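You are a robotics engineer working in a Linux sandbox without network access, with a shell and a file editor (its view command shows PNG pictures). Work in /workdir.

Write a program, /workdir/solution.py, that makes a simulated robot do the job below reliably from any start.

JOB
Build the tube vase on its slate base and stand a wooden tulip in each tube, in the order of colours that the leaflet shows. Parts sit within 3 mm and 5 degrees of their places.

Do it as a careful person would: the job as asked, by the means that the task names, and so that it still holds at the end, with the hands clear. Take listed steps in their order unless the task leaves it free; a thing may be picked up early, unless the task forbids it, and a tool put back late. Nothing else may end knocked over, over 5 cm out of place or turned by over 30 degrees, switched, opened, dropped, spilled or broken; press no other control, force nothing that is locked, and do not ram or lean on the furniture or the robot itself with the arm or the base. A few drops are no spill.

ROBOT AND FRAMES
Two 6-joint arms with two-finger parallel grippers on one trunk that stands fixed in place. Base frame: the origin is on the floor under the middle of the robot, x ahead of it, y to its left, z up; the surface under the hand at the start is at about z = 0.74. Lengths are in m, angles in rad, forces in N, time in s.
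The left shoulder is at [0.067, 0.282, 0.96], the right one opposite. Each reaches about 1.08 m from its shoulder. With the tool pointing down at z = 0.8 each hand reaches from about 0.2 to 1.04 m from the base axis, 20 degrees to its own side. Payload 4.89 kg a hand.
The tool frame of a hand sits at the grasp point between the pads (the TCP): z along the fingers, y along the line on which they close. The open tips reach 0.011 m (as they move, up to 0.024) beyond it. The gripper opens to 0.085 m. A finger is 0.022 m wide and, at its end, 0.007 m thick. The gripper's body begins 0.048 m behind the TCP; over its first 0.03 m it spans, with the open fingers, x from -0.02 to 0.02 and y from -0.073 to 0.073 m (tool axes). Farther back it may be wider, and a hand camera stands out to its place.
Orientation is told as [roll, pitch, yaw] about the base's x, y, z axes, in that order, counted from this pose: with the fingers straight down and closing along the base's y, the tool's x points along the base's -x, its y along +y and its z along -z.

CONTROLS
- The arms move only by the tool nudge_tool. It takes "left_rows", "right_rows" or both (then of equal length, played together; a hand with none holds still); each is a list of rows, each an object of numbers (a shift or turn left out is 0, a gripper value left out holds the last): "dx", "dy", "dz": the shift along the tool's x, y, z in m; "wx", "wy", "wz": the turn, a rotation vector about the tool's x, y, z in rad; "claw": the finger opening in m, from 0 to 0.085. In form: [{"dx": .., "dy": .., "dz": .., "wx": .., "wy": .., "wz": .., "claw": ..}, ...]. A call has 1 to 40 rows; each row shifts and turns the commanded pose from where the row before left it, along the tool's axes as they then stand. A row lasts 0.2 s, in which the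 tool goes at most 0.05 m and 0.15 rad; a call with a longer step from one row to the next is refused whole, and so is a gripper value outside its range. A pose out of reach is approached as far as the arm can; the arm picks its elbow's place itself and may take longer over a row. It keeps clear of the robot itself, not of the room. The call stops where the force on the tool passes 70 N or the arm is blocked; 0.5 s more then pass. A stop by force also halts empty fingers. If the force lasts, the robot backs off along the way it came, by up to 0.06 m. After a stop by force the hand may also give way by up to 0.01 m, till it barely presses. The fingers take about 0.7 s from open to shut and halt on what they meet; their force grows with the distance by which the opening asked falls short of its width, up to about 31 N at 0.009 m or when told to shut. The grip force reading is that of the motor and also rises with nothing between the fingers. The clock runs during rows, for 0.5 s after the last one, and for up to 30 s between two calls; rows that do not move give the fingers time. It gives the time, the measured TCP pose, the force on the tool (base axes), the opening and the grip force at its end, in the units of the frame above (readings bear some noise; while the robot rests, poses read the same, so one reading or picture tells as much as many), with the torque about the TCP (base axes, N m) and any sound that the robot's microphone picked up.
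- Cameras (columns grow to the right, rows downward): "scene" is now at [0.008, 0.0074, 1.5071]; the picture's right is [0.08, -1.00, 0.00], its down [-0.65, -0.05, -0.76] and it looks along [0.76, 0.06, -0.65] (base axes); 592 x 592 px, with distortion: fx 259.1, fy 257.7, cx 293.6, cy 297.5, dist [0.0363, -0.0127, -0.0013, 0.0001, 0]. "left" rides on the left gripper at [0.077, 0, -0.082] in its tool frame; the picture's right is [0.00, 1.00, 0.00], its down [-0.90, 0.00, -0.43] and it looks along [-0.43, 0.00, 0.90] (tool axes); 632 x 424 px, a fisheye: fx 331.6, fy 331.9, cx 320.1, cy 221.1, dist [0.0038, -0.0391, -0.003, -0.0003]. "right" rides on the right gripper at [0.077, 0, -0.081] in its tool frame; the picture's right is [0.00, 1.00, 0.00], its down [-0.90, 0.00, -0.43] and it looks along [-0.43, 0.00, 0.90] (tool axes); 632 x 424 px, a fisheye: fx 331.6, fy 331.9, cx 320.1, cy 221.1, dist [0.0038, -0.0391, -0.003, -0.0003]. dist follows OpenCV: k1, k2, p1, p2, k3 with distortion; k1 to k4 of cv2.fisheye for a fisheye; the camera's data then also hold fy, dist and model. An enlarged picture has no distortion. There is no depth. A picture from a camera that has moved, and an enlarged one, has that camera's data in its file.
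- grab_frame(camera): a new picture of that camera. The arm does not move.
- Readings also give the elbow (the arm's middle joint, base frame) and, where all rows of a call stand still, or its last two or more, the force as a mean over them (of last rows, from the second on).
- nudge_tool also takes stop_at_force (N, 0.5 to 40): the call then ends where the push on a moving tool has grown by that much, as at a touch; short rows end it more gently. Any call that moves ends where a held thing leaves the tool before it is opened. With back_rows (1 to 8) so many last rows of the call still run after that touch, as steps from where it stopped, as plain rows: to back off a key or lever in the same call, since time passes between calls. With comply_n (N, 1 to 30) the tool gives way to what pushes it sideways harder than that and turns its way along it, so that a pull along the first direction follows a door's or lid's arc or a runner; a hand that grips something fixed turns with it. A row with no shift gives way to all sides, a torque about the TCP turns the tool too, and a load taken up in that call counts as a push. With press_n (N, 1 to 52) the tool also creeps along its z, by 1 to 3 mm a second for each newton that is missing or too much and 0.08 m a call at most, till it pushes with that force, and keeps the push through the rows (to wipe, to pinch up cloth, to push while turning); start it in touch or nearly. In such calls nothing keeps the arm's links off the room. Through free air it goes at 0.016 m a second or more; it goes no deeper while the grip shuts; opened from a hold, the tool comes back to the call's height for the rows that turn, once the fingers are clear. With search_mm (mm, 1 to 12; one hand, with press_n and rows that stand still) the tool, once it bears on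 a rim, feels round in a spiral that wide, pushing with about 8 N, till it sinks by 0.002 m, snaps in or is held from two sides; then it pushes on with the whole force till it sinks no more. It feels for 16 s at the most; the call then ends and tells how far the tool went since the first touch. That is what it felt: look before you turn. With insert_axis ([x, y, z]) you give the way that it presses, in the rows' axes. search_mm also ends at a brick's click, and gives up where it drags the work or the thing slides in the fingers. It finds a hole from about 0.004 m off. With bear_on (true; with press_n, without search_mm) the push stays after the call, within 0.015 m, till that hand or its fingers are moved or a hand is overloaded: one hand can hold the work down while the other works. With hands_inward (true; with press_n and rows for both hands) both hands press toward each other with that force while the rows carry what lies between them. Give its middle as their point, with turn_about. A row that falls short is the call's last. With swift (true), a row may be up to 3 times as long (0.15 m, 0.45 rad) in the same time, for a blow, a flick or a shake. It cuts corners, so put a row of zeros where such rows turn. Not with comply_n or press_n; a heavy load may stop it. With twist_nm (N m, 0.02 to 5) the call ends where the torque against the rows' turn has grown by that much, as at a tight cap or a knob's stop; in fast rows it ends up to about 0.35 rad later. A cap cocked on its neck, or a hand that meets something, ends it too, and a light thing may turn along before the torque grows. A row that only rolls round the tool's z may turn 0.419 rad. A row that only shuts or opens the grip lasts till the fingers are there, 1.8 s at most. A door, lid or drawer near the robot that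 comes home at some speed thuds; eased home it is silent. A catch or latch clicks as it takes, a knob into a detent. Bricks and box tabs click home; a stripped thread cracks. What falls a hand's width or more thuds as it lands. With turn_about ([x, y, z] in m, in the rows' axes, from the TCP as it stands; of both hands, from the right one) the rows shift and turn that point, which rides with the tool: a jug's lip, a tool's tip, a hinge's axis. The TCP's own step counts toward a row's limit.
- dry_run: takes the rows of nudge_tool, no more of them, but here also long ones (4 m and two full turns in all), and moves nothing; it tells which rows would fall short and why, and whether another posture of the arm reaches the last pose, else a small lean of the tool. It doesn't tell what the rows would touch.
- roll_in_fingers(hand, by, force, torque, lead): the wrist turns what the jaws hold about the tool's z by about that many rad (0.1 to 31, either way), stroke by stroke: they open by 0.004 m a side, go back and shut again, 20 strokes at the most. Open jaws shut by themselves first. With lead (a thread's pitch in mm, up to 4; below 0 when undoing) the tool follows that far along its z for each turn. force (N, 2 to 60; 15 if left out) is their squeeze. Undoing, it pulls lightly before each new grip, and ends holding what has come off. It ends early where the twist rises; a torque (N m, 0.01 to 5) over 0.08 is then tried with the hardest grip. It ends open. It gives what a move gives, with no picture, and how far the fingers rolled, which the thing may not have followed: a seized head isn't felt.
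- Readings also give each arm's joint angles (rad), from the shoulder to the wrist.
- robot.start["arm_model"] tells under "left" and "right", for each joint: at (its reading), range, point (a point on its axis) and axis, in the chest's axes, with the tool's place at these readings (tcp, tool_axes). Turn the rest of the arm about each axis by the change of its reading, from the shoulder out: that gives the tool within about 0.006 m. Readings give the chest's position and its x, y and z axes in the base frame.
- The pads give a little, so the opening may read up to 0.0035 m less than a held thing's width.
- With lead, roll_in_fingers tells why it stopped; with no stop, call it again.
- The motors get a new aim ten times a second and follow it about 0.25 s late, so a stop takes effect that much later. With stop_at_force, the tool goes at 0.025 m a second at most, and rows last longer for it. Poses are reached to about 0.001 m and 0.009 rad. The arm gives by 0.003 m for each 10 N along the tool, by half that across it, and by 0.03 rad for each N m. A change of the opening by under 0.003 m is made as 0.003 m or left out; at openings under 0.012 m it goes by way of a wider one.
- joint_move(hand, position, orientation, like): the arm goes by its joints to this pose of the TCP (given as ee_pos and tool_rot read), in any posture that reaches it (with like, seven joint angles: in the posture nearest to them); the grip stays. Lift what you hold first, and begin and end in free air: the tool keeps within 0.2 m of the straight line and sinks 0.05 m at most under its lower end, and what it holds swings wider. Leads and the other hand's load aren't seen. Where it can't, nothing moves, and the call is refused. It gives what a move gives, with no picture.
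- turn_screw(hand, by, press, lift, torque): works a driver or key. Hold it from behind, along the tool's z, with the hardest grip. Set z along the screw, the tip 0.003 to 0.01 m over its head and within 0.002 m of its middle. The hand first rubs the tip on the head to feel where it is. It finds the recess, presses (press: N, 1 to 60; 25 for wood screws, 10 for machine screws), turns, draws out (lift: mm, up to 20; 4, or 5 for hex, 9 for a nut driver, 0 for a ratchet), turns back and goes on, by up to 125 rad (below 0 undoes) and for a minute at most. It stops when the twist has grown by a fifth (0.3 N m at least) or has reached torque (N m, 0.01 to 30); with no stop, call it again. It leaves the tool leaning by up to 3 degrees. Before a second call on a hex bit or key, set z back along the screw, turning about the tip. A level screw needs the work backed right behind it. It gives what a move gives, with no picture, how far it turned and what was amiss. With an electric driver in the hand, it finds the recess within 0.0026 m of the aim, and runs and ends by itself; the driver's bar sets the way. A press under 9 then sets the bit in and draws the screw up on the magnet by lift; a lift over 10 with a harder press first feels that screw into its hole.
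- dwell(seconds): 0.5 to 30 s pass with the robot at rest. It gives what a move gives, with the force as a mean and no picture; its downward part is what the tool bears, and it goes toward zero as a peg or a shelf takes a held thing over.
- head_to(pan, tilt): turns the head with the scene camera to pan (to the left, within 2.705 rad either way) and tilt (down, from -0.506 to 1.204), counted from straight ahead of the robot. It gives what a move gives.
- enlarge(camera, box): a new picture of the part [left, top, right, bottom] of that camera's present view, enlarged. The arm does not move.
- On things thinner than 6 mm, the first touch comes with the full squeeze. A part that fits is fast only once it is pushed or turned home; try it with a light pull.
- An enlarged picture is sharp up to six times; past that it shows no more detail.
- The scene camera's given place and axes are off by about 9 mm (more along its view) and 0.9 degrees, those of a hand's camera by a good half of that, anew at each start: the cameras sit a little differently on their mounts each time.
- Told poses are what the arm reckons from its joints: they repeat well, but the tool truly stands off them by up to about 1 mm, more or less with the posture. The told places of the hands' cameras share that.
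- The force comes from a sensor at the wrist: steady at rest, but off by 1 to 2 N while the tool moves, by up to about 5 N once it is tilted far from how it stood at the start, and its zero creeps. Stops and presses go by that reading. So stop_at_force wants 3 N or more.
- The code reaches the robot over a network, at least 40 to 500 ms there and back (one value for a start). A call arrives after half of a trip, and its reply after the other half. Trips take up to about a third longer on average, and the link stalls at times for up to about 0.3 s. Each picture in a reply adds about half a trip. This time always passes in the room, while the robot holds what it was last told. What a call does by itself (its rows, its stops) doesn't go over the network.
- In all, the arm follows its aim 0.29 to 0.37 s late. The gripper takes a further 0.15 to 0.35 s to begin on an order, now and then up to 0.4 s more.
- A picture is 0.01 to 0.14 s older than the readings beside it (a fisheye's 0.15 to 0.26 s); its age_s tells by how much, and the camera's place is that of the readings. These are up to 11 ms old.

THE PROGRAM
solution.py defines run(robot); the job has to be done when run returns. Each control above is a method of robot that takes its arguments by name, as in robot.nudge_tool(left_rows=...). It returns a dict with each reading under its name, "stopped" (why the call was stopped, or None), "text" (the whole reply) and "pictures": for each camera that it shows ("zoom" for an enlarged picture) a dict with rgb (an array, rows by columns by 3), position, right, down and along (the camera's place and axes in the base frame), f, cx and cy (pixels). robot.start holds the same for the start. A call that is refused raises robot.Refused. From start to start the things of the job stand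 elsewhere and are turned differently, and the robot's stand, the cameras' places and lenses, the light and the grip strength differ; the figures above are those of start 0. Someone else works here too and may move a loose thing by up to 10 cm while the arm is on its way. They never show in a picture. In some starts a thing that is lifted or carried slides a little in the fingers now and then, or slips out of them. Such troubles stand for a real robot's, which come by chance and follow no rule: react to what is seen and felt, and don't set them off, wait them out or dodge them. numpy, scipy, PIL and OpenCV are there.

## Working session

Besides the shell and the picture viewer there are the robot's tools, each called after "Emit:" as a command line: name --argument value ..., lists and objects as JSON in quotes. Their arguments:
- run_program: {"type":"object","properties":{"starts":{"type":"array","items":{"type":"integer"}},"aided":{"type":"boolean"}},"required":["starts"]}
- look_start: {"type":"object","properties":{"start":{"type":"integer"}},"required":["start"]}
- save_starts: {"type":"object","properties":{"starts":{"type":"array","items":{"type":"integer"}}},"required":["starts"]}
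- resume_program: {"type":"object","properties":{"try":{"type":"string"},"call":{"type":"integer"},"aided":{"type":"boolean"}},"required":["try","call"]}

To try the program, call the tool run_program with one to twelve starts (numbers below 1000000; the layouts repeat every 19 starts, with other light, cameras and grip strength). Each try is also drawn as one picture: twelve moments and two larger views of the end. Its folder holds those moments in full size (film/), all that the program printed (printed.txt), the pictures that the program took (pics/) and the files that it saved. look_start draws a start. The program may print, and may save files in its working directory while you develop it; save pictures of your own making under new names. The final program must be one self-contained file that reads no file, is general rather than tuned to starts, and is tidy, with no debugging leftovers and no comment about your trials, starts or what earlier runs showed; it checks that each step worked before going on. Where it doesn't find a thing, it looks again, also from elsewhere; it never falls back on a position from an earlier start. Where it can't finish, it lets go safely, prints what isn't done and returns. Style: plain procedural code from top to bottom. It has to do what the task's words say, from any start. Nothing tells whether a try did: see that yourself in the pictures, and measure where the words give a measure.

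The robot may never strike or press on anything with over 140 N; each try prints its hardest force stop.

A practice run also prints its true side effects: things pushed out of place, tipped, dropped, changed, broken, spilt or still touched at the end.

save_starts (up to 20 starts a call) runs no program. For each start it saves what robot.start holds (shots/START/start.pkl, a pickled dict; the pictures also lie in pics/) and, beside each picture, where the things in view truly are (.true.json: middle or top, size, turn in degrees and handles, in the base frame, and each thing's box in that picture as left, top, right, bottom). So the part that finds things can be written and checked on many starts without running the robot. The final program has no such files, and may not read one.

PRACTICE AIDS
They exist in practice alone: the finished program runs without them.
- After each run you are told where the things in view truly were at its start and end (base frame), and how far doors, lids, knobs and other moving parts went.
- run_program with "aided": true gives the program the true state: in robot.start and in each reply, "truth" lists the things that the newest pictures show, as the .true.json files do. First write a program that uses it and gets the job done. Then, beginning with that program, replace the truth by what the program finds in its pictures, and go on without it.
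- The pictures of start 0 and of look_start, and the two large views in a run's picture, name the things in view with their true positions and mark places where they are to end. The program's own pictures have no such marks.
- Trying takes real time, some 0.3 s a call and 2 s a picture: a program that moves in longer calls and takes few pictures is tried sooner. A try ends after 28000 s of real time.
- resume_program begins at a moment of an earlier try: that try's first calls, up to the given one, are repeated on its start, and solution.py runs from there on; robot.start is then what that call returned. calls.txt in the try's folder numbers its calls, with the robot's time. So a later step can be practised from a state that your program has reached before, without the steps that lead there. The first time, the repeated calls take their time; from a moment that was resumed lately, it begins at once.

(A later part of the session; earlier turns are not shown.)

```bash
cd /workdir && cat src/30_vision.py src/40_motion.py
```

```text
# ---------------------------------------------------------------------------------------------
# Pictures
# ---------------------------------------------------------------------------------------------

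def told_pose(picture):
    pose = shift(*picture["position"])
    u, _, v = np.linalg.svd(np.array([picture["right"], picture["down"], picture["along"]]).T)
    pose[:3, :3] = u @ v
    return pose


def camera_pose(picture):
    """Where the camera truly was: its told pose, corrected for how it sits on its mount."""
    return picture["told"] @ state["correction"][picture["camera"]]


def to_pixels(picture, points):
    local = apply(inverse(camera_pose(picture)), points)
    return local[..., :2] / np.maximum(local[..., 2:], 1e-3) * picture["f"] + (picture["cx"], picture["cy"])


def in_view(picture, pixels, border=3):
    return ((pixels > border) & (pixels < np.array(picture["rgb"].shape[1::-1]) - 1 - border)).all(axis=-1)


def sample(image, pixels):
    """The image's values at any array of pixel places; zero outside it."""
    flat = pixels.reshape(-1, 2).astype(np.float32)
    grid = np.pad(flat, ((0, -len(flat) % 1024), (0, 0))).reshape(-1, 1024, 2)
    values = cv2.remap(image, grid, None, cv2.INTER_LINEAR).reshape(-1, *image.shape[2:])
    return values[:len(flat)].reshape(pixels.shape[:-1] + image.shape[2:])


def photograph(camera, points):
    """An enlarged picture that takes in these points."""
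    lens = state["lens"][camera]
    pose = told_pose(lens) if camera == "scene" else tool_pose(camera) @ state["mount"][camera]
    local = apply(inverse(pose @ state["correction"][camera]), points)
    radius = np.hypot(local[:, 0], local[:, 1]) + 1e-9
    off_axis = np.arctan2(radius, local[:, 2])
    spread = np.tan(np.minimum(off_axis, 1.2)) if camera == "scene" else off_axis
    pixels = local[:, :2] * (spread / radius)[:, None] * lens["f"] + (lens["cx"], lens["cy"])
    size = np.array(lens["rgb"].shape[1::-1])
    low = np.clip(pixels.min(axis=0), 0, size - 40)
    high = np.clip(pixels.max(axis=0), low + 40, size)
    picture = state["robot"].enlarge(camera=camera, box=[int(v) for v in (*low, *high)])["pictures"]["zoom"]
    picture.update(camera=camera, told=told_pose(picture), cover=covering_boxes(camera))
    picture["image"] = cv2.GaussianBlur(picture["rgb"].astype(np.float32), (0, 0), 0.7)
    return picture


def around(middle, radius):
    """Six points at this distance round a place."""
    return np.asarray(middle) + radius * np.vstack([np.eye(3), -np.eye(3)])


def corners_of(kind, pose, margin=0.0):
    boxes = SHAPES[kind]["boxes"]
    halves = boxes[:, 3:6] + boxes[:, 6:] * (1, 1, 0) + margin
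    signs = np.array(list(itertools.product((-1, 1), repeat=3)))
    return apply(pose, (boxes[:, None, :3] + halves[:, None] * signs).reshape(-1, 3))


def placed_boxes(kind, pose):
    """A thing's bulk as a list of (pose, half sizes, rounding)."""
    return [(pose @ shift(*box[:3]), box[3:6], box[6]) for box in SHAPES[kind]["boxes"]]


def covering_boxes(camera, hands=HANDS):
    """The grippers and arms as they now stand, for what they hide from this camera."""
    boxes = []
    for hand in hands:
        tool, gap = tool_pose(hand), finger_gap(hand)
        tips = finger_reach(gap)
        for side in (-1, 1):
            boxes.append((tool @ shift(0, side * (gap / 2 + 0.004), tips - 0.019), np.array([0.012, 0.0055, 0.021]), 0))
            boxes.append((tool @ shift(0, side * (gap / 2 + 0.016), tips - 0.05), np.array([0.015, 0.018, 0.016]), 0))
        boxes.append((tool @ shift(z=-0.075), np.array([0.02, 0.045 + gap / 3, 0.026]), 0))
        if hand != camera:
            boxes.append((tool @ shift(z=-0.16), np.array([0.0, 0.0, 0.075]), 0.05))
            boxes.append((tool @ shift(0.07, 0, -0.097), np.array([0.035, 0.018, 0.022]), 0))
            boxes += [(shift(*ball[:3]), np.full(3, 0.048), 0) for ball in arm_balls(hand, tool[None])[0][0]]
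    return boxes


def hidden(eye, points, boxes):
    """Which of the points lie behind one of the boxes, seen from the eye."""
    result = np.zeros(len(points), bool)
    for pose, half, rounding in boxes:
        back = inverse(pose)
        half = half + np.array([0.7, 0.7, 0.0]) * rounding - 0.0004
        start = apply(back, eye)
        rays = apply(back, points) - start + 1e-9
        first, second = (-half - start) / rays, (half - start) / rays
        enter, leave = np.minimum(first, second).max(axis=1), np.maximum(first, second).min(axis=1)
        result |= (enter < leave) & (enter < 1) & (leave > 0)
    return result


def edges_facing(kind, eye):
    """The edge points of a shape that can be seen from an eye in its own frame."""
    shape = SHAPES[kind]
    edges = shape["edges"]
    for (*ends, spacing), side in itertools.product(shape.get("profile", ()), (-1, 1)):
        (radius, z), (widening, rise) = ends[0], np.subtract(ends[1], ends[0])
        grazing = (radius + (eye[2] - z) * widening / rise) / np.hypot(eye[0], eye[1])
        if abs(grazing) < 1:
            bearing = np.arctan2(eye[1], eye[0]) + side * np.arccos(grazing)
            flank = [(radius * np.cos(bearing), radius * np.sin(bearing), z) for radius, z in ends]
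            edges = np.vstack([edges, line(*flank, spacing, 0.0006)])
    if "profile" in shape or shape.get("clear"):
        return edges
    return edges[~hidden(eye, edges[:, :3], placed_boxes(kind, np.eye(4)))]


def visible_edges(picture, kind, pose, cover=()):
    """Points and directions, in the base frame, of a thing's edges that this picture should show."""
    eye = camera_pose(picture)[:3, 3]
    edges = edges_facing(kind, apply(inverse(pose), eye))
    points, directions = apply(pose, edges[:, :3]), edges[:, 3:] @ pose[:3, :3].T
    keep = in_view(picture, to_pixels(picture, points)) & ~hidden(eye, points, picture["cover"] + list(cover))
    return points[keep], directions[keep]


# ---------------------------------------------------------------------------------------------
# Matching a shape to pictures
# ---------------------------------------------------------------------------------------------

def edge_field(image, blur, weight=1.0):
    """The direction of the edges as (cos, sin) of twice their angle; faint edges count almost as strong ones."""
    lifted = np.sqrt(image + 6.0)
    dx = cv2.Sobel(lifted, cv2.CV_32F, 1, 0) / 8
    dy = cv2.Sobel(lifted, cv2.CV_32F, 0, 1) / 8
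    xx, yy, xy = (dx * dx).sum(axis=2), (dy * dy).sum(axis=2), (dx * dy).sum(axis=2)
    strength = xx + yy
    field = np.dstack([yy - xx, -2 * xy]) * (weight / (strength + max(0.004, 6 * np.median(strength))))[..., None]
    return cv2.GaussianBlur(field, (0, 0), blur) - cv2.GaussianBlur(field, (0, 0), 2.5 * blur + 2)


def likeness(picture, kind, guess, poses, tolerance, cover=()):
    """For each of many poses near a guess, how well the shape's edges lie on the picture's."""
    points, directions = visible_edges(picture, kind, guess, cover)
    if len(points) < 20:
        return np.zeros(len(poses))
    pick = slice(None, None, 1 + len(points) // 220)
    points, directions = points[pick].astype(np.float32), directions[pick].astype(np.float32)
    distance = np.median(apply(inverse(camera_pose(picture)), points)[:, 2])
    blur = round(max(0.8, tolerance * picture["f"] / distance) * 2) / 2
    if ("field", blur) not in picture:
        picture["field", blur] = edge_field(picture["image"], blur, picture.get("weight", 1.0))
    scores = []
    for batch in np.array_split(poses, 1 + len(poses) // 2000):
        to_camera = (inverse(camera_pose(picture)) @ batch @ inverse(guess)).astype(np.float32)
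        axes = to_camera[:, :3, :3].transpose(0, 2, 1)
        local, along = points @ axes + to_camera[:, None, :3, 3], directions @ axes
        flat = local[..., :2] / np.maximum(local[..., 2:], 1e-3)
        x, y = np.moveaxis(along[..., :2] - flat * along[..., 2:], -1, 0)
        field = sample(picture["field", blur], flat * picture["f"] + (picture["cx"], picture["cy"]))
        scores.append(((field[..., 0] * (x * x - y * y) + field[..., 1] * 2 * x * y) / (x * x + y * y + 1e-9)).mean(axis=1))
    return np.concatenate(scores)


def poses_round(kind, pose, pivot, ranges, tolerance):
    """A grid of poses round `pose`; `ranges` gives its reach along and about the pivot's axes."""
    lever = np.linalg.norm(corners_of(kind, inverse(pivot) @ pose), axis=1).max()
    steps = 1.6 * tolerance * np.array([1, 1, 1, 1 / lever, 1 / lever, 1 / lever])
    axes = [np.arange(-int(r / s), int(r / s) + 1) * s for r, s in zip(ranges, steps)]
    twists = np.stack(np.meshgrid(*axes, indexing="ij"), axis=-1).reshape(-1, 6)
    moves = np.tile(np.eye(4), (len(twists), 1, 1))
    moves[:, :3, 3], moves[:, :3, :3] = twists[:, :3], Rotation.from_rotvec(twists[:, 3:]).as_matrix()
    return pivot @ moves @ inverse(pivot) @ pose


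def search(pictures, kind, pose, pivot, ranges, tolerance, cover=()):
    """The pose of such a grid that suits the pictures best."""
    poses = poses_round(kind, pose, pivot, ranges, tolerance)
    return poses[np.argmax(sum(likeness(picture, kind, pose, poses, tolerance, cover) for picture in pictures))]


def edge_offsets(picture, kind, pose, reach, cover):
    """For each visible edge point: the point, the way across the edge, and how far the pictured edge lies that way."""
    points, directions = visible_edges(picture, kind, pose, cover)
    if len(points) < 10:
        return np.zeros((0, 3)), np.zeros((0, 3)), np.zeros(0), np.zeros(0)
    camera = camera_pose(picture)
    local, along = apply(inverse(camera), points), directions @ camera[:3, :3]
    flat = local[:, :2] / local[:, 2:]
    tangent = unit(along[:, :2] - flat * along[:, 2:])
    normal = tangent[:, ::-1] * (-1, 1)
    pixel_size = local[:, 2] / picture["f"]
    span = max(1.5, reach / np.median(pixel_size))
    across = np.arange(-np.ceil(span) - 1.5, np.ceil(span) + 1.6, 0.5)
    places = (flat * picture["f"] + (picture["cx"], picture["cy"]))[:, None] + across[:, None] * normal[:, None]
    profile = np.sqrt(sum(sample(picture["image"], places + o * tangent[:, None]) for o in (-2, -1, 0, 1, 2)) / 5 + 6)
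    slope = np.linalg.norm(profile[:, 2:] - profile[:, :-2], axis=2)
    before, here, after, across = slope[:, :-2], slope[:, 1:-1], slope[:, 2:], across[2:-2]
    merit = here * (here >= before) * (here > after) * np.exp(-0.5 * (across / span) ** 2)
    best = np.arange(len(points)), merit.argmax(axis=1)
    found = across[best[1]] + 0.25 * (before - after)[best] / np.minimum((before - 2 * here + after)[best], -1e-6)
    trust = (merit[best] > 0) * here[best] ** 2 / (here[best] ** 2 + 0.1 ** 2)
    ways = unit(np.c_[normal, -(normal * flat).sum(axis=1)])
    offsets = np.where(trust > 0, found, 0) * pixel_size * np.hypot(ways[:, 0], ways[:, 1])
    return points, ways @ camera[:3, :3].T, offsets, trust


def refine(pictures, kind, pose, pivot, slack, cover=(), reaches=(0.003, 0.002, 0.0013, 0.001, 0.001)):
    """Fits the pose to the edges; `slack` is how far it may stray along and about the pivot's axes.

    Gives the pose, the share of the edges that it explains, and the fit's information matrix.
    """
    back, total = inverse(pivot), np.zeros(6)
    stiffness = np.diag(1 / np.maximum(slack, 1e-6) ** 2)
    share, information = 0.0, np.zeros((6, 6))
    for reach in reaches:
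        parts = [edge_offsets(picture, kind, pose, reach, cover) for picture in pictures]
        points, ways, offsets, trust = (np.concatenate(part) for part in zip(*parts))
        if len(points) < 20:
            return pose, 0.0, information
        ways = ways @ pivot[:3, :3]
        jacobian = np.hstack([ways, np.cross(apply(back, points), ways)])
        change = np.zeros(6)
        for scale in (reach / 2, reach / 3, reach / 3):
            weights = trust / (1 + ((offsets - jacobian @ change) / scale) ** 2) / 0.001 ** 2
            information = jacobian.T @ (jacobian * weights[:, None])
            change = np.linalg.solve(information + stiffness, jacobian.T @ (weights * offsets) - stiffness @ total)
        total += change
        pose = pivot @ step_of(change) @ back @ pose
        share = np.mean(trust * (np.abs(offsets - jacobian @ change) < 0.0006))
    return pose, share, information


def top_view(picture, middle, height, radius, cell):
    """The level plane at this height, as seen from above, with x along the rows and y along the columns."""
    offsets = np.arange(-int(radius / cell), int(radius / cell) + 1) * cell
    x, y = np.meshgrid(middle[0] + offsets, middle[1] + offsets, indexing="ij")
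    points = np.dstack([x, y, np.full_like(x, height)])
    pixels = to_pixels(picture, points)
    fineness = cell * picture["f"] / np.linalg.norm(camera_pose(picture)[:3, 3] - (*middle[:2], height))
    image = cv2.GaussianBlur(picture["image"], (0, 0), max(0.3, 0.35 * fineness))
    return sample(image, pixels), in_view(picture, pixels), points


def scan(picture, kind, middle, radius, yaws, skip=()):
    """The likeliest pose of a flat part within `radius` of a place, at one of these yaws, but not on the `skip` boxes."""
    shape, cell = SHAPES[kind], 0.002
    edges = shape["edges"][np.abs(shape["edges"][:, 2] - shape["height"]) < 1e-6]
    image, inside, points = top_view(picture, middle, state["table"] + shape["height"], radius + 0.17, cell)
    field = edge_field(np.where(inside[..., None], image, picture["image"].mean(axis=(0, 1))), 0.9)
    eye = camera_pose(picture)[:3, 3]
    free = ~hidden(eye, 2 * points.reshape(-1, 3) - eye, skip).reshape(inside.shape)
    field *= cv2.erode((inside & free).astype(np.float32), np.ones((5, 5)))[..., None]
    size = (cv2.getOptimalDFTSize(len(field)),) * 2
    spectra = [np.fft.rfft2(field[..., k], size) for k in range(2)]
    near = np.linalg.norm(points[..., :2] - middle[:2], axis=2) < radius
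    best = (-1.0, None)
    for yaw in yaws:
        spin = turn(z=yaw)
        cells = tuple(np.round(apply(spin, edges[:, :3])[:, :2] / cell).astype(int).T)
        along = edges[:, 3:] @ spin[:3, :3].T
        total = 0
        for spectrum, values in zip(spectra, (along[:, 1] ** 2 - along[:, 0] ** 2, 2 * along[:, 0] * along[:, 1])):
            pattern = np.zeros(size, np.float32)
            np.add.at(pattern, cells, values / len(edges))
            total = total + spectrum * np.conj(np.fft.rfft2(pattern))
        scores = np.fft.irfft2(total, size)[:len(field), :len(field)] * near
        at = np.unravel_index(scores.argmax(), scores.shape)
        if scores[at] > best[0]:
            best = (scores[at], shift(*points[at][:2], state["table"]) @ spin)
    return best[1]


# ---------------------------------------------------------------------------------------------
# The arms: reach and clearance
# ---------------------------------------------------------------------------------------------

UPPER_ARM, FOREARM, WRIST_OFFSET, WRIST_LINK, TOOL_LENGTH = 0.425, 0.392, 0.1333, 0.1, 0.242
MAX_SPAN = 0.807        # from the shoulder to the forearm's end, with the elbow still a little bent


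def tool_pose(hand):
    pose = shift(*state["readings"][hand + "_ee_pos"])
    pose[:3, :3] = Rotation.from_euler("xyz", state["readings"][hand + "_tool_rot"]).as_matrix()
    return pose @ DOWN


def finger_gap(hand):
    return state["readings"][hand + "_finger_gap"]


def finger_reach(gap):
    """How far the tips stand out beyond the tool's point; they swing forward as they close."""
    return np.sqrt(0.0575 ** 2 - (gap / 2 - 0.0057) ** 2) - 0.033


def gripper_balls(gap):
    """The gripper and its camera as balls (x, y, z, radius) in the tool's frame, with some room added."""
    half, tips = gap / 2, finger_reach(gap)
    balls = [(0, 0, z, 0.048) for z in (-0.105, -0.14, -0.175, -0.21)] + [(0.083, 0, -0.093, 0.033), (0.055, 0, -0.11, 0.024)]
    for x, y in itertools.product((-1, 1), repeat=2):
        balls += [(x * 0.007, y * (half + 0.004), tips - z, 0.0048) for z in (0.004, 0.012, 0.02, 0.028, 0.035)]
        balls += [(x * 0.005, y * (half + 0.011), tips - 0.04, 0.014), (x * 0.005, y * (half + 0.021), tips - 0.054, 0.015),
                  (x * 0.008, y * (half / 2 + 0.008), -0.06, 0.016), (x * 0.005, y * (0.05 + half / 4), -0.066, 0.019),
                  (x * 0.005, y * (0.046 + half / 4), -0.088, 0.021)]
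    return np.array(balls)


def part_balls(kind):
    """A part's bulk as balls in its own frame."""
    balls = []
    for *middle, a, b, c, rounding in SHAPES[kind]["boxes"]:
        half = np.array([a + rounding, b + rounding, c])
        radius = half.min()
        axes = [np.linspace(radius - h, h - radius, 1 + int(np.ceil((h - radius) / 0.011 - 1e-6))) for h in half]
        balls += [(*(np.array(middle) + at), radius + 0.001) for at in itertools.product(*axes)]
    return np.array(balls)


def arm_balls(hand, poses):
    """For each tool pose, the arm as balls, and the strain of that posture: 0 is easy, 1 is at a limit."""
    shoulder, fingers = state["shoulder"][hand], poses[:, :3, 2]
    wrist = poses[:, :3, 3] - TOOL_LENGTH * fingers
    x, y, _ = (wrist - shoulder).T
    pan = np.arctan2(y, x) + SIDE[hand] * np.arcsin(np.minimum(1, WRIST_OFFSET / np.hypot(x, y)))
    across = np.c_[-np.sin(pan), np.cos(pan), np.zeros(len(pan))]
    link = unit(np.cross(fingers, across))
    bend = wrist - WRIST_LINK * link
    end = bend + SIDE[hand] * WRIST_OFFSET * across
    span = np.linalg.norm(end - shoulder, axis=1, keepdims=True)
    toward = (end - shoulder) / span
    part = np.minimum((span ** 2 + UPPER_ARM ** 2 - FOREARM ** 2) / (2 * span), UPPER_ARM)
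    elbow = shoulder + part * toward + np.sqrt(UPPER_ARM ** 2 - part ** 2) * np.cross(toward, across)
    roll = np.arccos(np.clip(-(poses[:, :3, 0] * link).sum(axis=1), -1, 1))
    strain = np.max([(span[:, 0] - 0.76) / (MAX_SPAN - 0.76), (0.36 - span[:, 0]) / 0.08, (roll - 2.0) / 0.7,
                     (np.abs((fingers * across).sum(axis=1)) - 0.7) / 0.2, (-link[:, 2] - 0.6) / 0.25, np.zeros(len(pan))], axis=0)
    centres = [wrist, wrist - 0.015 * fingers, (wrist + bend) / 2, bend - 0.015 * link, (bend + end) / 2, end + SIDE[hand] * 0.008 * across]
    centres += [end + k * (elbow - end) for k in (0.15, 0.3, 0.45, 0.6, 0.8, 1.0)]
    return np.concatenate([np.stack(centres, axis=1), np.full((len(pan), len(centres), 1), 0.062)], axis=2), strain


def obstacles(ignore=(), arm=None, later=()):
    """The room, the things on the table and perhaps an arm (as it is, and with its tool at `later` poses), as boxes."""
    table = state["table"] + state["keep over"]
    boxes = [(shift(1.1, -0.5, table - 0.2), np.array([0.65, 1.5, 0.2]), 0),
             (shift(0.5, state["left bound"] + 0.2, 1.0), np.array([1.5, 0.2, 1.0]), 0), *state["backdrop"]]
    for name, thing in state["things"].items():
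        if name not in ignore and thing["pose"] is not None:
            sway = 0.005 if thing["kind"] == "tulip" and name in state["places"] else 0.0
            boxes += [(pose, half, rounding + sway * rounding / 0.016) for pose, half, rounding in placed_boxes(thing["kind"], thing["pose"])]
    for tool in [tool_pose(arm), *later] if arm else ():
        boxes += [(tool @ shift(0.015, 0, -0.1), np.array([0.115, 0.1, 0.15]), 0)]
        boxes += [(shift(*ball[:3]), np.array([0, 0, 0.08]), 0.085) for ball in arm_balls(arm, tool[None])[0][0]]
    return [np.array(column) for column in zip(*boxes)]


def gaps_to(centres, radii, boxes):
    """The gaps between balls and boxes, with the boxes along the first axis."""
    poses, halves, roundings = boxes
    outside = np.maximum(np.abs((centres.reshape(-1, 3) - poses[:, None, :3, 3]) @ poses[:, :3, :3]) - halves[:, None], 0)
    level = np.maximum(np.hypot(outside[..., 0], outside[..., 1]) - roundings[:, None], 0)
    return np.hypot(level, outside[..., 2]).reshape(len(poses), *centres.shape[:-1]) - radii


def crowding(hand, poses, balls, boxes, room=0.015):
    """A cost for passing through these tool poses: infinite if one is out of reach or touches something."""
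    poses = np.asarray(poses)
    arm, strain = arm_balls(hand, poses)
    if strain.max() > 1:
        return np.inf
    carried = balls[:, :3] @ poses[:, :3, :3].transpose(0, 2, 1) + poses[:, None, :3, 3]
    cost = strain.max() ** 2
    for centres, radii, space in ((carried, balls[:, 3], room), (arm[..., :3], arm[0, :, 3], 0.03)):
        middles = centres.mean(axis=1)
        spread = (np.linalg.norm(centres - middles[:, None], axis=2) + radii).max()
        near = gaps_to(middles, spread, boxes).min(axis=1) < space
        gaps = gaps_to(centres, radii, [column[near] for column in boxes]).min(axis=2)
        if (gaps < 0).any():
            return np.inf
        tight = np.maximum(0, 1 - gaps / space) ** 2
        cost += (tight.max(axis=1) + tight.mean(axis=1)).sum() / 2
    return cost


# ---------------------------------------------------------------------------------------------
# The arms: moves
# ---------------------------------------------------------------------------------------------

def lean_and_spin(pose):
    fingers = pose[:3, 2]
    lean = unit(np.array([fingers[1], -fingers[0], 0.0])) * np.arccos(np.clip(-fingers[2], -1, 1))
    return lean, yaw_of(turn(*-lean) @ pose @ DOWN)


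def between(start, goal, shares):
    """Poses along the straight way; the spin never goes round by the back, where the wrist has its stop."""
    shares = np.asarray(shares, float)[:, None]
    (lean_0, spin_0), (lean_1, spin_1) = lean_and_spin(start), lean_and_spin(goal)
    leans = Rotation.from_rotvec(lean_0 + shares * (lean_1 - lean_0))
    spins = Rotation.from_rotvec((spin_0 + shares * (spin_1 - spin_0)) * np.array([0, 0, 1]))
    poses = np.tile(np.eye(4), (len(shares), 1, 1))
    poses[:, :3, :3] = (leans * spins).as_matrix() @ DOWN[:3, :3]
    poses[:, :3, 3] = start[:3, 3] + shares * (goal[:3, 3] - start[:3, 3])
    return poses


def angle_between(start, goal):
    (lean_0, spin_0), (lean_1, spin_1) = lean_and_spin(start), lean_and_spin(goal)
    lean, spin = np.linalg.norm(lean_1 - lean_0), abs(spin_1 - spin_0)
    return np.sqrt(lean ** 2 + spin ** 2 + 1.5 * lean * spin)


def way_through(stops, spacing=0.015):
    """Closely spaced poses on the way through these stops."""
    counts = [2 + int(max(apart(a, b), 0.15 * angle_between(a, b)) / spacing) for a, b in zip(stops, stops[1:])]
    return np.concatenate([between(a, b, np.linspace(0, 1, n)) for a, b, n in zip(stops, stops[1:], counts)])


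def play(hand, poses, rest=1, gap=None, **options):
    """Sends the tool through these poses, a row for each. Gives True if no stop ended the move."""
    rows = []
    for before, after in zip([state["aim"][hand], *poses], poses):
        rows.append(dict(zip(("dx", "dy", "dz", "wx", "wy", "wz"), map(float, twist_of(inverse(before) @ after)))))
    rows += [{"dx": 0.0} for _ in range(rest)]
    if gap is not None:
        rows[0]["claw"] = float(gap)
    for first in range(0, len(rows), 40):
        state["readings"] = state["robot"].nudge_tool(**{hand + "_rows": rows[first:first + 40]}, **options)
        if state["readings"]["stopped"]:
            state["aim"][hand] = tool_pose(hand)
            return False
    if len(poses):
        state["aim"][hand] = poses[-1]
    return True


def miss_of(hand, goal):
    miss = twist_of(inverse(goal) @ tool_pose(hand))
    return np.linalg.norm(miss[:3]), np.linalg.norm(miss[3:])


def move(hand, stops, gap=None, pace=1.0):
    """Moves through free air by straight lines, easing in and out of each stop."""
    poses = []
    for start, goal in zip([state["aim"][hand], *stops], stops):
        count = 1 + int(1.6 * max(apart(start, goal) / 0.048, angle_between(start, goal) / 0.14) / pace)
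        times = np.arange(1, count + 1) / count
        poses += list(between(start, goal, times - 0.6 * np.sin(2 * np.pi * times) / (2 * np.pi)))
    if not play(hand, poses, gap=gap):
        raise Trouble(f"the {hand} hand was stopped: {state['readings']['stopped']}")
    distance, angle = miss_of(hand, stops[-1])
    if distance > 0.003 or angle > 0.02:
        state["aim"][hand] = tool_pose(hand)
        log('astray', distance, angle)
    if distance > 0.015 or angle > 0.08:
        raise Trouble(f"the {hand} hand fell short of where it was sent")


def settle(hand, goal):
    """Moves a short way, and works off what the readings show to be left."""
    for attempt in range(4):
        move(hand, [goal], pace=0.6)
        distance, angle = miss_of(hand, goal)
        if distance < 0.0004 and angle < 0.003:
            return
        if attempt < 3:
            state["aim"][hand] = tool_pose(hand)


def feel(hand, poses, force):
    """Creeps through these poses. Gives True if it got to the last without being pushed back by this force."""
    return play(hand, poses, rest=0, stop_at_force=force)


def set_fingers(hand, gap):
    play(hand, [], rest=3, gap=gap)


def carried_balls(hand, gap=None):
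    """The gripper's balls together with those of what it holds, which may have slid down in the fingers."""
    balls = gripper_balls(max(finger_gap(hand), gap or 0.0))
    if state["held"][hand]:
        name, hold = state["held"][hand]
        load = part_balls(state["things"][name]["kind"])
        balls = np.vstack([balls, *(np.c_[apply(hold @ shift(z=slide), load[:, :3]), load[:, 3]] for slide in (0.0, -0.02))])
    return balls


def route(hand, goal, gap=None):
    """The stops of the best free way to the goal: straight, or up, over and down. None if there is none."""
    start, balls, boxes = state["aim"][hand], carried_balls(hand, gap), obstacles(arm=OTHER[hand])
    ways = [[goal]]
    top = max(start[2, 3], goal[2, 3])
    for rise, pull_start, pull_goal in itertools.product((0.0, 0.04, 0.09, 0.15, 0.21), (0.0, 0.06, 0.14), (0.0, 0.06, 0.14)):
        vias = []
        for pose, pull in ((start, pull_start), (goal, pull_goal)):
            inward = pull * unit(state["shoulder"][hand][:2] - pose[:2, 3])
            vias.append(shift(*inward, top + rise - pose[2, 3]) @ pose)
        ways.append([via for via, end in zip(vias, (start, goal)) if apart(via, end) > 0.001] + [goal])
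    best, least = None, np.inf
    lengths = [sum(apart(a, b) + 0.03 for a, b in zip([start, *way], way)) for way in ways]
    for index in np.argsort(lengths):
        if 2 * lengths[index] >= least:
            break
        poses = way_through([start, *ways[index]], 0.02)
        away = np.linalg.norm(poses[:, :3, 3] - start[:3, 3], axis=1) > 0.012
        away[-1] = True
        cost = 2 * lengths[index] + crowding(hand, poses[away], balls, boxes, room=0.03)
        if cost < least:
            best, least = ways[index], cost
    return best


def travel(hand, goal, gap=None):
    stops = route(hand, goal, gap)
    if stops is None:
        raise Trouble(f"the {hand} hand has no free way to {np.round(goal[:3, 3], 3)}")
    move(hand, stops, gap, 0.8 if state["held"][hand] else 1.0)


def lookout(hand):
    """The pose in which a hand overlooks the table and hides none of it from the scene camera."""
    place, heading, lean = {"left": ((0.38, -0.13, 0.5), -0.3, 0.3), "right": ((0.36, -0.08, 0.36), 0.7, 0.55)}[hand]
    return shift(*np.add((*state["shoulder"][hand][:2], state["table"]), place)) @ leaning(heading, lean, heading)


def park(hand):
    """Takes the hand back to its lookout, after the other hand if that is in the way."""
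    if apart(lookout(hand), state["aim"][hand]) > 0.01:
        for mover in (hand,) if route(hand, lookout(hand), 0.085) else (OTHER[hand], hand):
            travel(mover, lookout(mover), None if state["held"][mover] else 0.085)


def looking(hand, target, distance, axes, aside=0.0):
    """The tool's pose, with these axes, in which the hand's camera sees a place from this far, ahead or aside."""
    seen = state["mount"][hand][:3, 3] + distance * unit(np.array([-0.2, aside, 1.0]))
    return shift(*target - axes[:3, :3] @ seen) @ axes


def view(hand, target, distance, heading=0.0, lean=0.0, spin=0.0):
    """Brings the hand's camera to look at a place, leaning further outward where the reach asks for it."""
    outward = unit(np.asarray(target[:2]) - state["shoulder"][hand][:2])
    for extra, farther in itertools.product((0.0, 0.15, 0.3, 0.45, 0.6, 0.8), (0.0, 0.05)):
        x, y = lean * np.array([np.cos(heading), np.sin(heading)]) + extra * outward
        pose = looking(hand, target, distance + farther, leaning(np.arctan2(y, x), np.hypot(x, y), spin))
        if crowding(hand, [pose], gripper_balls(0.085), obstacles(arm=OTHER[hand])) < 0.9:
            stops = route(hand, pose, 0.085)
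            if stops is not None:
                move(hand, stops, 0.085)
                return True
    return False
```

```bash
cd /workdir && cat src/50_survey.py src/55_finders.py src/57_seek.py
```

```text
# ---------------------------------------------------------------------------------------------
# Finding the flat parts and calibrating the cameras on them
# ---------------------------------------------------------------------------------------------

FLAT = ("wide rail", "narrow rail", "slate", "block")
ON_TABLE = np.array([0.02, 0.02, 0.0003, 0.001, 0.001, 0.1])


def pose_of(name):
    return state["things"][name]["pose"]


def kind_of(name):
    return state["things"][name]["kind"]


def note(name, kind, pose):
    state["things"][name] = {"kind": kind, "pose": pose}


def lose(name, kind, pose):
    """Notes that a thing has to be sought, and where it was last."""
    note(name, kind, None)
    state["last seen"][name] = pose


def boxes_of(names):
    return [box for name in names if pose_of(name) is not None
            for box in placed_boxes(kind_of(name), pose_of(name))]


def all_but(*names):
    """The boxes of all other things that one cannot see through."""
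    return boxes_of(name for name, thing in state["things"].items()
                    if name not in names and not SHAPES[thing["kind"]].get("clear") and thing["kind"] != "rest")


def begin(robot):
    start = robot.start
    state.clear()
    state.update({"robot": robot, "readings": start, "table": 0.74, "things": {}, "keep over": 0.16, "far bound": 0.0,
                  "held": {hand: None for hand in HANDS}, "backdrop": [], "places": {}, "last seen": {},
                  "taken from": {}, "colours": {}, "lens": dict(start["pictures"]),
                  "correction": {camera: np.eye(4) for camera in CAMERAS}})
    state["aim"] = {hand: tool_pose(hand) for hand in HANDS}
    state["mount"] = {hand: inverse(tool_pose(hand)) @ told_pose(start["pictures"][hand]) for hand in HANDS}
    state["shoulder"] = {hand: np.add(start["chest position"], start["arm_model"][hand]["point"][0]) for hand in HANDS}
    arm = arm_balls("left", tool_pose("left")[None])[0][0]
    state["left bound"] = max(state["shoulder"]["left"][1] + 0.13, (arm[:, 1] + arm[:, 3]).max() + 0.01)


def turn_head(pan, tilt):
    state["robot"].head_to(pan=pan, tilt=tilt)
    state["lens"]["scene"] = state["robot"].grab_frame(camera="scene")["pictures"]["scene"]


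def fit_alone(picture, kind, guess, cover):
    """Fits a flat part to one picture whose camera is not calibrated yet, and so may be nearer or farther."""
    toward = unit(camera_pose(picture)[:3, 3] - guess[:3, 3])
    trials = [shift(*step * toward) @ guess for step in np.arange(-0.032, 0.033, 0.008)]
    trials = [search([picture], kind, trial, trial, (0.008, 0.008, 0, 0, 0, 0.035), 0.0015, cover) for trial in trials]
    pose = trials[np.argmax(likeness(picture, kind, guess, np.array(trials), 0.0015, cover))]
    return refine([picture], kind, pose, pose, np.array([0.02, 0.02, 0.02, 0.015, 0.02, 0.1]), cover)


def find_flat_parts():
    """A first, rough look for the slate, the rails and the block, by the scene camera and else by a hand's."""
    looks = [("scene", 0.0, 0.45), ("scene", -0.2, 0.35), ("scene", 0.15, 0.35), ("right", -0.15, 0.35), ("left", 0.1, 0.35)]
    for camera, aside, width in looks:
        place = np.array([0.75, aside - 0.05, state["table"]])
        if camera != "scene":
            view(camera, place, 0.45, lean=0.3)
        picture = photograph(camera, patch(place, width * 0.7, width, 0.0))
        if camera != "scene":
            park(camera)
        while missing := [kind for kind in FLAT if kind not in state["things"]]:
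            poses = [scan(picture, kind, place, 0.42, np.radians(np.arange(-90, 270 if kind == "block" else 90, 2)), all_but()) for kind in missing]
            shares = [fit_alone(picture, kind, pose, all_but())[1] for kind, pose in zip(missing, poses)]
            log('flat', missing, shares)
            best = np.argmax(shares)
            if shares[best] < 0.42:
                break
            note(missing[best], missing[best], poses[best])
        else:
            return
    raise Trouble("not found: " + ", ".join(missing))


def sightings_in(picture, rough):
    """The flat parts as this one picture shows them: name, pose before the camera, and weights for its error."""
    found = []
    for name in FLAT:
        pose = pose_of(name)
        if in_view(picture, to_pixels(picture, corners_of(name, pose))).mean() < 0.7:
            continue
        if rough:
            guess = scan(picture, name, pose[:3, 3], 0.07, yaw_of(pose) + np.radians(np.arange(-6, 7, 2)))
            pose, share, information = fit_alone(picture, name, guess, ())
        else:
            pose, share, information = refine([picture], name, pose, pose, np.array([3, 3, 3, 2, 4, 10]) / 1000, all_but(name))
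        if share > 0.45:
            error = inverse(information + np.eye(6)) + np.diag([0.0004] * 3 + [0.0015] * 3) ** 2
            found.append((picture, name, inverse(camera_pose(picture)) @ pose, np.linalg.cholesky(inverse(error)).T))
    return found


def calibrate(sightings):
    """Solves for how each camera sits on its mount, for the table's height and for the flat parts' poses."""
    cameras = list(state["correction"])

    def unpack(values):
        corrections = {camera: step_of(values[6 * i:6 * i + 6]) for i, camera in enumerate(cameras)}
        poses = {name: shift(x, y, values[18]) @ turn(z=yaw) for name, (x, y, yaw) in zip(FLAT, values[19:].reshape(-1, 3))}
        return corrections, poses

    def misfits(values):
        corrections, poses = unpack(values)
        errors = [weights @ twist_of(inverse(picture["told"] @ corrections[picture["camera"]] @ seen) @ poses[name])
                  for picture, name, seen, weights in sightings]
        usual = np.r_[[0.015] * 3, [0.025] * 3, ([0.008] * 3 + [0.015] * 3) * 2]
        return np.r_[np.ravel(errors), values[:18] / usual, (values[18] - 0.74) / 0.002]

    values = np.concatenate([twist_of(state["correction"][camera]) for camera in cameras] + [[state["table"]]]
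                            + [[*pose_of(name)[:2, 3], yaw_of(pose_of(name))] for name in FLAT])
    for loss in ("soft_l1", "cauchy"):
        values = least_squares(misfits, values, loss=loss, f_scale=2.0, x_scale=0.001).x
    state["correction"], poses = unpack(values)
    state["table"] = values[18]
    for name in FLAT:
        note(name, name, poses[name])
    return np.abs(misfits(values)[:6 * len(sightings)]).reshape(-1, 6).max(axis=1) < 6


def calibration_views(hand):
    """Pictures of the rails and the slate with the wrist turned and leant in different ways."""
    pictures, inward = [], -SIDE[hand] * np.pi / 2
    for distance, heading, lean, spin in ((0.34, 0.0, 0.1, 0.0), (0.3, 0.0, 0.0, inward), (0.36, inward, 0.5, inward),
                                          (0.36, inward, 0.45, -inward), (0.3, 0.0, 0.0, -inward), (0.38, 0.0, 0.6, 0.0)):
        middle = np.mean([pose_of(name)[:3, 3] for name in ("slate", "narrow rail")], axis=0)
        if view(hand, middle, distance, heading, lean, spin):
            near = [name for name in FLAT[:3] if np.linalg.norm(pose_of(name)[:3, 3] - middle) < 0.2]
            pictures.append(photograph(hand, np.vstack([corners_of(name, pose_of(name), 0.015) for name in near])))
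    return pictures
# ---------------------------------------------------------------------------------------------
# Finding the tubes, the uprights, the tulips and the order of the colours
# ---------------------------------------------------------------------------------------------

STANDING = np.array([0.01, 0.01, 0.0004, 0.002, 0.002, 0.1])
LYING = np.array([0.002, 0.01, 0.001, 0.0, 0.003, 0.1])


def patch(middle, depth, width, height):
    """The corners of a box that stands on `middle` and reaches this far ahead, aside and up."""
    return np.array([np.add(middle, (x, y, z)) for x in (-depth, depth) for y in (-width, width) for z in (0, height)])


def glassiness(picture, poses, known):
    """For tubes in these poses: how much greener they are than their ground, and how much of them is in view."""
    tint = np.log((picture["image"][..., 1] + 12) / (picture["image"][..., 0] + 12))
    free = np.ones_like(tint)
    for pose in known:
        outline = to_pixels(picture, apply(pose, SHAPES["tube"]["edges"][:, :3] * (1.15, 1.15, 1)))
        cv2.fillConvexPoly(free, cv2.convexHull(np.clip(outline, -9999, 9999).astype(np.int32)), 0)
    axis = poses[:, None, :3, 3] + np.linspace(0.008, TUBE_LENGTH - 0.008, 10)[:, None] * poses[:, None, :3, 2]
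    aside = np.cross(unit(axis - camera_pose(picture)[:3, 3]), poses[:, None, :3, 2])
    values = [sample(tint, to_pixels(picture, axis + offset * unit(aside))) for offset in (-0.018, -0.006, 0.006, 0.018)]
    contrast = np.minimum(values[1] - values[0], values[2] - values[3]) + 0.5 * (values[1] + values[2] - values[0] - values[3])
    pixels = to_pixels(picture, axis)
    seen = in_view(picture, pixels, 20) * sample(free, pixels) * np.minimum(1, (aside ** 2).sum(axis=2) / 0.35)
    return (np.clip(contrast / 0.2, -0.5, 1) * (np.abs(contrast) < 1) * seen).mean(axis=1), seen.mean(axis=1)


def close_ups(kind, pose, cameras, margin=0.015):
    return [photograph(camera, corners_of(kind, pose, margin)) for camera in cameras]


def find_tubes(pictures, middle, radius, count, known=()):
    """Up to `count` poses of tubes that stand on the table round a place, other than the known ones."""
    offsets = np.arange(-radius, radius, 0.004)
    feet = np.array([shift(middle[0] + x, middle[1] + y, state["table"]) for x in offsets for y in offsets])
    found, cover, cameras = [], all_but(), sorted({picture["camera"] for picture in pictures})
    for _ in range(count + 4):
        scores, shares = np.sum([glassiness(picture, feet, [*known, *found]) for picture in pictures], axis=0)
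        scores /= shares + 0.3
        guess, score = feet[scores.argmax()], scores.max()
        if score < 0.3 or len(found) == count:
            break
        closer = close_ups("tube", guess, cameras, 0.025)
        pose = search(closer, "tube", guess, guess, (0.016, 0.016, 0, 0, 0, 0), 0.001, cover)
        pose, share, _ = refine(closer, "tube", pose, pose, STANDING * (1, 1, 1, 1, 1, 0), cover)
        log('tube', pose[:2, 3], score, share)
        if share > 0.5 and all(apart(pose, other) > 0.024 for other in [*known, *found]):
            found.append(shift(*pose[:2, 3], state["table"]))
        feet = feet[(scores > min(0.1, np.median(scores))) & (np.linalg.norm(feet[:, :3, 3] - guess[:3, 3], axis=1) > 0.02)]
    return found


def find_upright(pictures, name, guess, reach):
    """The pose of a standing upright near the guess, or None."""
    cover = all_but(name)
    pose = search(pictures, "upright", guess, guess, (reach, reach, 0, 0, 0, 0.1), 0.001, cover)
    pose, share, _ = refine(pictures, "upright", pose, pose, np.array([0.01, 0.01, 0.001, 0.01, 0.005, 0.05]), cover)
    log('upright', pose[:3, 3], twist_of(pose)[3:], share)
    return pose if share > 0.6 else None


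def hue_of(colour):
    """A colour as a point in the colour wheel, with the camera's flattening of bright tones undone."""
    hue, saturation, _ = cv2.cvtColor(np.float32([[colour / (262 - colour)]]), cv2.COLOR_RGB2HSV)[0, 0]
    return saturation * np.array([np.cos(np.radians(hue)), np.sin(np.radians(hue))])


def flower_colour(pictures, pose):
    """The colour of a tulip's head where it is darkest, because sunlight washes the colours out."""
    points = apply(pose, np.vstack([ring(0, 0, z, radius)[:, :3] for z in np.arange(0.214, 0.234, 0.002) for radius in (0.006, 0.0115)]))
    colours = np.vstack([sample(picture["image"], to_pixels(picture, points)) for picture in pictures])
    return np.median(colours[np.argsort(colours.sum(axis=1))[:len(colours) // 4]], axis=0)


def lying(foot, heading):
    """The pose of a round part that lies level, with its x upward."""
    return shift(*foot) @ turn(z=heading) @ turn(y=np.pi / 2) @ turn(z=np.pi)


def greenness(image):
    red, green, blue = np.moveaxis(image + 8, -1, 0)
    return np.clip(np.log(green / np.maximum(red, blue)) / 0.25, 0, 1)


def find_tulips(pictures, middle, radius, height):
    """The poses of the tulips that lie at this height round a place."""
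    views = [top_view(picture, middle, height, radius, 0.002) for picture in pictures]
    green, points = np.mean([greenness(image) * inside for image, inside, _ in views], axis=0).astype(np.float32), views[0][2]
    centre, tracks = (len(green) - 1) / 2, []
    for heading in np.arange(-90, 90, 1.5):
        to_image = cv2.getRotationMatrix2D((centre, centre), heading, 1)
        ridge = cv2.blur(cv2.warpAffine(green, to_image, green.shape, flags=cv2.INTER_LINEAR | cv2.WARP_INVERSE_MAP), (3, 80))
        ridge -= np.maximum(np.roll(ridge, 6, axis=1), np.roll(ridge, -6, axis=1))
        tracks.append(cv2.warpAffine(ridge, to_image, green.shape))
    headings, scores = np.radians(np.argmax(tracks, axis=0) * 1.5 - 90), np.max(tracks, axis=0)
    found = []
    while scores.max() > 0.4:
        at = np.unravel_index(scores.argmax(), scores.shape)
        way = np.array([np.cos(headings[at]), np.sin(headings[at]), 0])
        scores[(np.abs((points - points[at]) @ np.cross((0, 0, 1), way)) < 0.02) & (np.abs((points - points[at]) @ way) < 0.2)] = 0
        track = points[at] + np.arange(-0.2, 0.2, 0.001)[:, None] * way
        profile = sum(greenness(sample(picture["image"], to_pixels(picture, track))) for picture in pictures)
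        pivot = shift(*track[np.convolve(profile, np.ones(200), "same").argmax()]) @ turn(z=headings[at])
        fits = [refine(pictures, "tulip", pivot @ lying((-0.1 * np.cos(flip), 0, 0), flip), pivot, LYING, reaches=(0.002, 0.0013, 0.001))
                for flip in (0, np.pi)]
        matches = [sum(likeness(picture, "tulip", fit[0], fit[0][None], 0.001)[0] for picture in pictures) for fit in fits]
        pose, share, _ = fits[np.argmax(matches)]
        log('tulip', apply(pose, (0, 0, 0.1245)), pose[:3, 2], [fit[1] for fit in fits], matches)
        if share > 0.35:
            found.append(pose)
    return found


def find_leaflet(picture, middle):
    guess = shift(*middle)
    pose = search([picture], "leaflet", guess, guess, (0.1, 0.14, 0, 0, 0, 0.14), 0.003)
    slack = np.array([0.02, 0.02, 0.002, 0.005, 0.02, 0.1])
    pose, share, _ = refine([picture], "leaflet", pose, pose, slack, reaches=(0.006, 0.003, 0.002, 0.001))
    log('leaflet', pose[:3, 3], twist_of(pose)[3:], share)
    return pose if share > 0.25 else None


def read_strip(camera, leaflet):
    """The colours of the five flowers in the leaflet's view from above, from left to right. None if unclear."""
    picture = photograph(camera, apply(leaflet, around(on_leaflet(*STRIP), 0.075)))
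    pose, share, _ = refine([picture], "leaflet", leaflet, leaflet, np.array([0.005, 0.005, 0.005, 0.003, 0.003, 0.003]))
    colours = []
    for place in range(-2, 3):
        spot = [on_leaflet(STRIP[0] + place * DOT_PITCH + a, STRIP[1] + b) for a, b in ring(0, 0, 0, 0.002, 12)[:, :2]]
        colours.append(np.median(sample(picture["image"], to_pixels(picture, apply(pose, spot))), axis=0))
    log('strip', share, np.round(colours))
    return colours if share > 0.6 else None
# ---------------------------------------------------------------------------------------------
# Seeking a part that has been moved or has fallen
# ---------------------------------------------------------------------------------------------

SLENDER = ("upright", "tube", "tulip")      # the parts that are long along their own z


def middle_of(kind, pose):
    corners = corners_of(kind, np.eye(4))
    return apply(pose, (corners.min(axis=0) + corners.max(axis=0)) / 2)


def rests_of(kind):
    """The ways in which a part can rest on a level top, with its middle over the origin."""
    standing, fallen = np.eye(4), turn(x=np.pi / 2)
    ways = {"upright": ((standing, 180, 8), (fallen, 360, 5)), "tube": ((standing, 1, 1), (fallen, 180, 5)),
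            "tulip": ((fallen, 360, 3),), "block": ((standing, 360, 3),)}.get(kind, ((standing, 180, 2.5),))
    return [turn(z=np.radians(yaw - 90)) @ shift(*-middle_of(kind, axes)[:2], -corners_of(kind, axes)[:, 2].min()) @ axes
            for axes, span, step in ways for yaw in np.arange(0, span, step)]


def unexplained(picture):
    """A copy of the picture in which the edges of the known things do not count."""
    weight = np.ones(picture["image"].shape[:2], np.float32)
    for name in state["things"]:
        if pose_of(name) is not None and name != "rest":
            points, _ = visible_edges(picture, kind_of(name), pose_of(name), all_but(name))
            distances = np.linalg.norm(points - camera_pose(picture)[:3, 3], axis=1)
            for pixel, distance in zip(to_pixels(picture, points), distances):
                cv2.circle(weight, np.round(pixel).astype(int), int(np.ceil(0.0022 * picture["f"] / distance)), 0, -1)
    return {**{key: value for key, value in picture.items() if isinstance(key, str)}, "weight": weight}


def resemblance(picture, kind, guess, poses, tolerance, cover=()):
    """The likeness of the edges, and for a tube also that of its tint."""
    scores = likeness(picture, kind, guess, poses, tolerance, cover)
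    if kind == "tube":
        scores += 0.25 * glassiness(picture, poses, [pose_of(name) for name in TUBES if pose_of(name) is not None])[0]
    return scores


def best_of(kind, scored, count):
    """The best few of these (score, pose) pairs that are not nearly the same."""
    kept = []
    for _, pose in sorted(scored, key=lambda pair: -pair[0]):
        if all(np.linalg.norm(middle_of(kind, pose) - middle_of(kind, other)) > 0.015 or abs(pose[:3, 2] @ other[:3, 2]) < 0.95 for other in kept):
            kept.append(pose)
    return kept[:count]


def leads_in(picture, kind, place, radius):
    """The likeliest resting poses of a part round a place, going by this picture alone."""
    scored, bare = [], {**picture, "cover": []}
    for rest in rests_of(kind):
        guess = shift(*place) @ rest
        poses = poses_round(kind, guess, shift(*place), (radius, radius, 0, 0, 0, 0), 0.003)
        scores = resemblance(bare, kind, guess, poses, 0.003)
        scored.append((scores.max(), poses[scores.argmax()]))
    return best_of(kind, scored, 3)


def fit_freely(pictures, kind, pose):
    """Fits a pose that may be a little off in any way. Gives how like the part it looks, and the pose."""
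    cover, pivot = all_but(), pose @ shift(*middle_of(kind, np.eye(4)))
    spin = 0.0 if "profile" in SHAPES[kind] else 1.0
    ranges = (0.003, 0.003, 0.005, 0.04, 0.04, 0.2 * spin) if kind in SLENDER else (0.003, 0.005, 0.003, 0.02, 0.1, 0.02)
    pose = search(pictures, kind, pose, pivot, ranges, 0.0015, cover)
    pose, _, _ = refine(pictures, kind, pose, pivot, np.array([0.005, 0.005, 0.005, 0.05, 0.05, 0.1 * spin]), cover)
    return np.mean([resemblance(picture, kind, pose, pose[None], 0.001, cover)[0] for picture in pictures]), pose


def follow_lead(pictures, eye, kind, lead):
    """Settles a lead by all pictures: the part may lie higher, and lean, in ways that look the same from that eye."""
    ray = unit(eye - middle_of(kind, lead))
    lead, across = shift(*0.02 * ray) @ lead, unit(np.cross(ray, lead[:3, 2 if kind in SLENDER else 1]))
    pivot = shift(*middle_of(kind, lead))
    pivot[:3, :3] = np.c_[np.cross(across, ray), across, ray]
    ranges = (0.011, 0.005, 0.045, 0.0 if "profile" in SHAPES[kind] else 0.2, 0.6 if kind in SLENDER else 0.25, 0.05)
    return fit_freely(pictures, kind, search(pictures, kind, lead, pivot, ranges, 0.003, all_but()))


def follow_drop(pictures, kind, last):
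    """Looks for a part that has come nearly straight down from where it was last."""
    drop = max(0.0, corners_of(kind, last)[:, 2].min() - state["table"])
    guess = shift(z=-drop / 2) @ last
    ranges = (0.01, 0.01, drop / 2 + 0.005, 0.15, 0.15, 0.0)
    return fit_freely(pictures, kind, search(pictures, kind, guess, shift(*middle_of(kind, guess)), ranges, 0.003, all_but()))


def free_hand_for(place):
    """The empty hand whose shoulder is nearer to a place."""
    return min(HANDS, key=lambda hand: (state["held"][hand] is not None, np.linalg.norm(state["shoulder"][hand] - place)))


def turned_over(kind, pose):
    middle = middle_of(kind, np.eye(4))
    return pose @ shift(*middle) @ turn(x=np.pi) @ shift(*-middle)


def examine(kind, pose, last):
    """Looks at a supposed part from near by and from several sides. Gives its pose, or None if it is not there."""
    middle, hand = middle_of(kind, pose), free_hand_for(pose[:3, 3])
    pictures = close_ups(kind, pose, ("scene", OTHER[hand]), 0.025)
    for lean in (0.1, 0.55):
        view(hand, middle, 0.28, -SIDE[hand] * np.pi / 2, lean)
        pictures += close_ups(kind, pose, [hand], 0.025)
    park(hand)
    score, pose = fit_freely([unexplained(picture) for picture in pictures], kind, pose)
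    if kind == "tube" and pose[2, 2] < 0.7:
        ends = [fit_freely(pictures[2:], kind, end) for end in (pose, turned_over(kind, pose))]
        log('ends', [(end[0], apart(end[1], last)) for end in ends])
        pose = max(ends, key=lambda end: end[0] - 0.2 * apart(end[1], last))[1]
    pose, share, _ = refine(pictures, kind, pose, pose, np.array([0.001, 0.001, 0.001, 0.005, 0.005, 0.005]), all_but())
    log('examined', kind, middle_of(kind, pose), pose[:3, 2], score, share, truth_error(kind, pose))
    return pose if score > 0.15 and share > 0.4 else None


def seek(kind, last):
    """The pose of a lost part, sought round where it was last and then farther off. None if it is nowhere."""
    for ahead, aside in ((0, 0), (0, 0), (-1, 0), (1, 0), (0, -1), (0, 1), (-1, -1), (-1, 1), (1, -1), (1, 1)):
        x, y, _ = middle_of(kind, last) + (0.2 * ahead, 0.26 * aside, 0)
        place = np.array([np.clip(x, 0.6, 1.0), np.clip(y, -0.55, 0.42), state["table"] + 0.01])
        hand, region = free_hand_for(place), patch(place, 0.2, 0.2, 0.1)
        pictures = [photograph(camera, region) for camera in ("scene", OTHER[hand])]
        view(hand, place, 0.42, lean=0.2)
        pictures = [unexplained(picture) for picture in (*pictures, photograph(hand, region))]
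        park(hand)
        scored = [follow_drop(pictures, kind, last)]
        scored += [follow_lead(pictures, camera_pose(picture)[:3, 3], kind, lead)
                   for picture in pictures for lead in leads_in(picture, kind, place, 0.16)]
        log('leads', kind, [(round(score, 2), truth_error(kind, pose)) for score, pose in sorted(scored, key=lambda pair: -pair[0])])
        for pose in best_of(kind, [pair for pair in scored if pair[0] > 0.12], 2):
            pose = examine(kind, pose, last)
            if pose is not None:
                return pose
    return None
```

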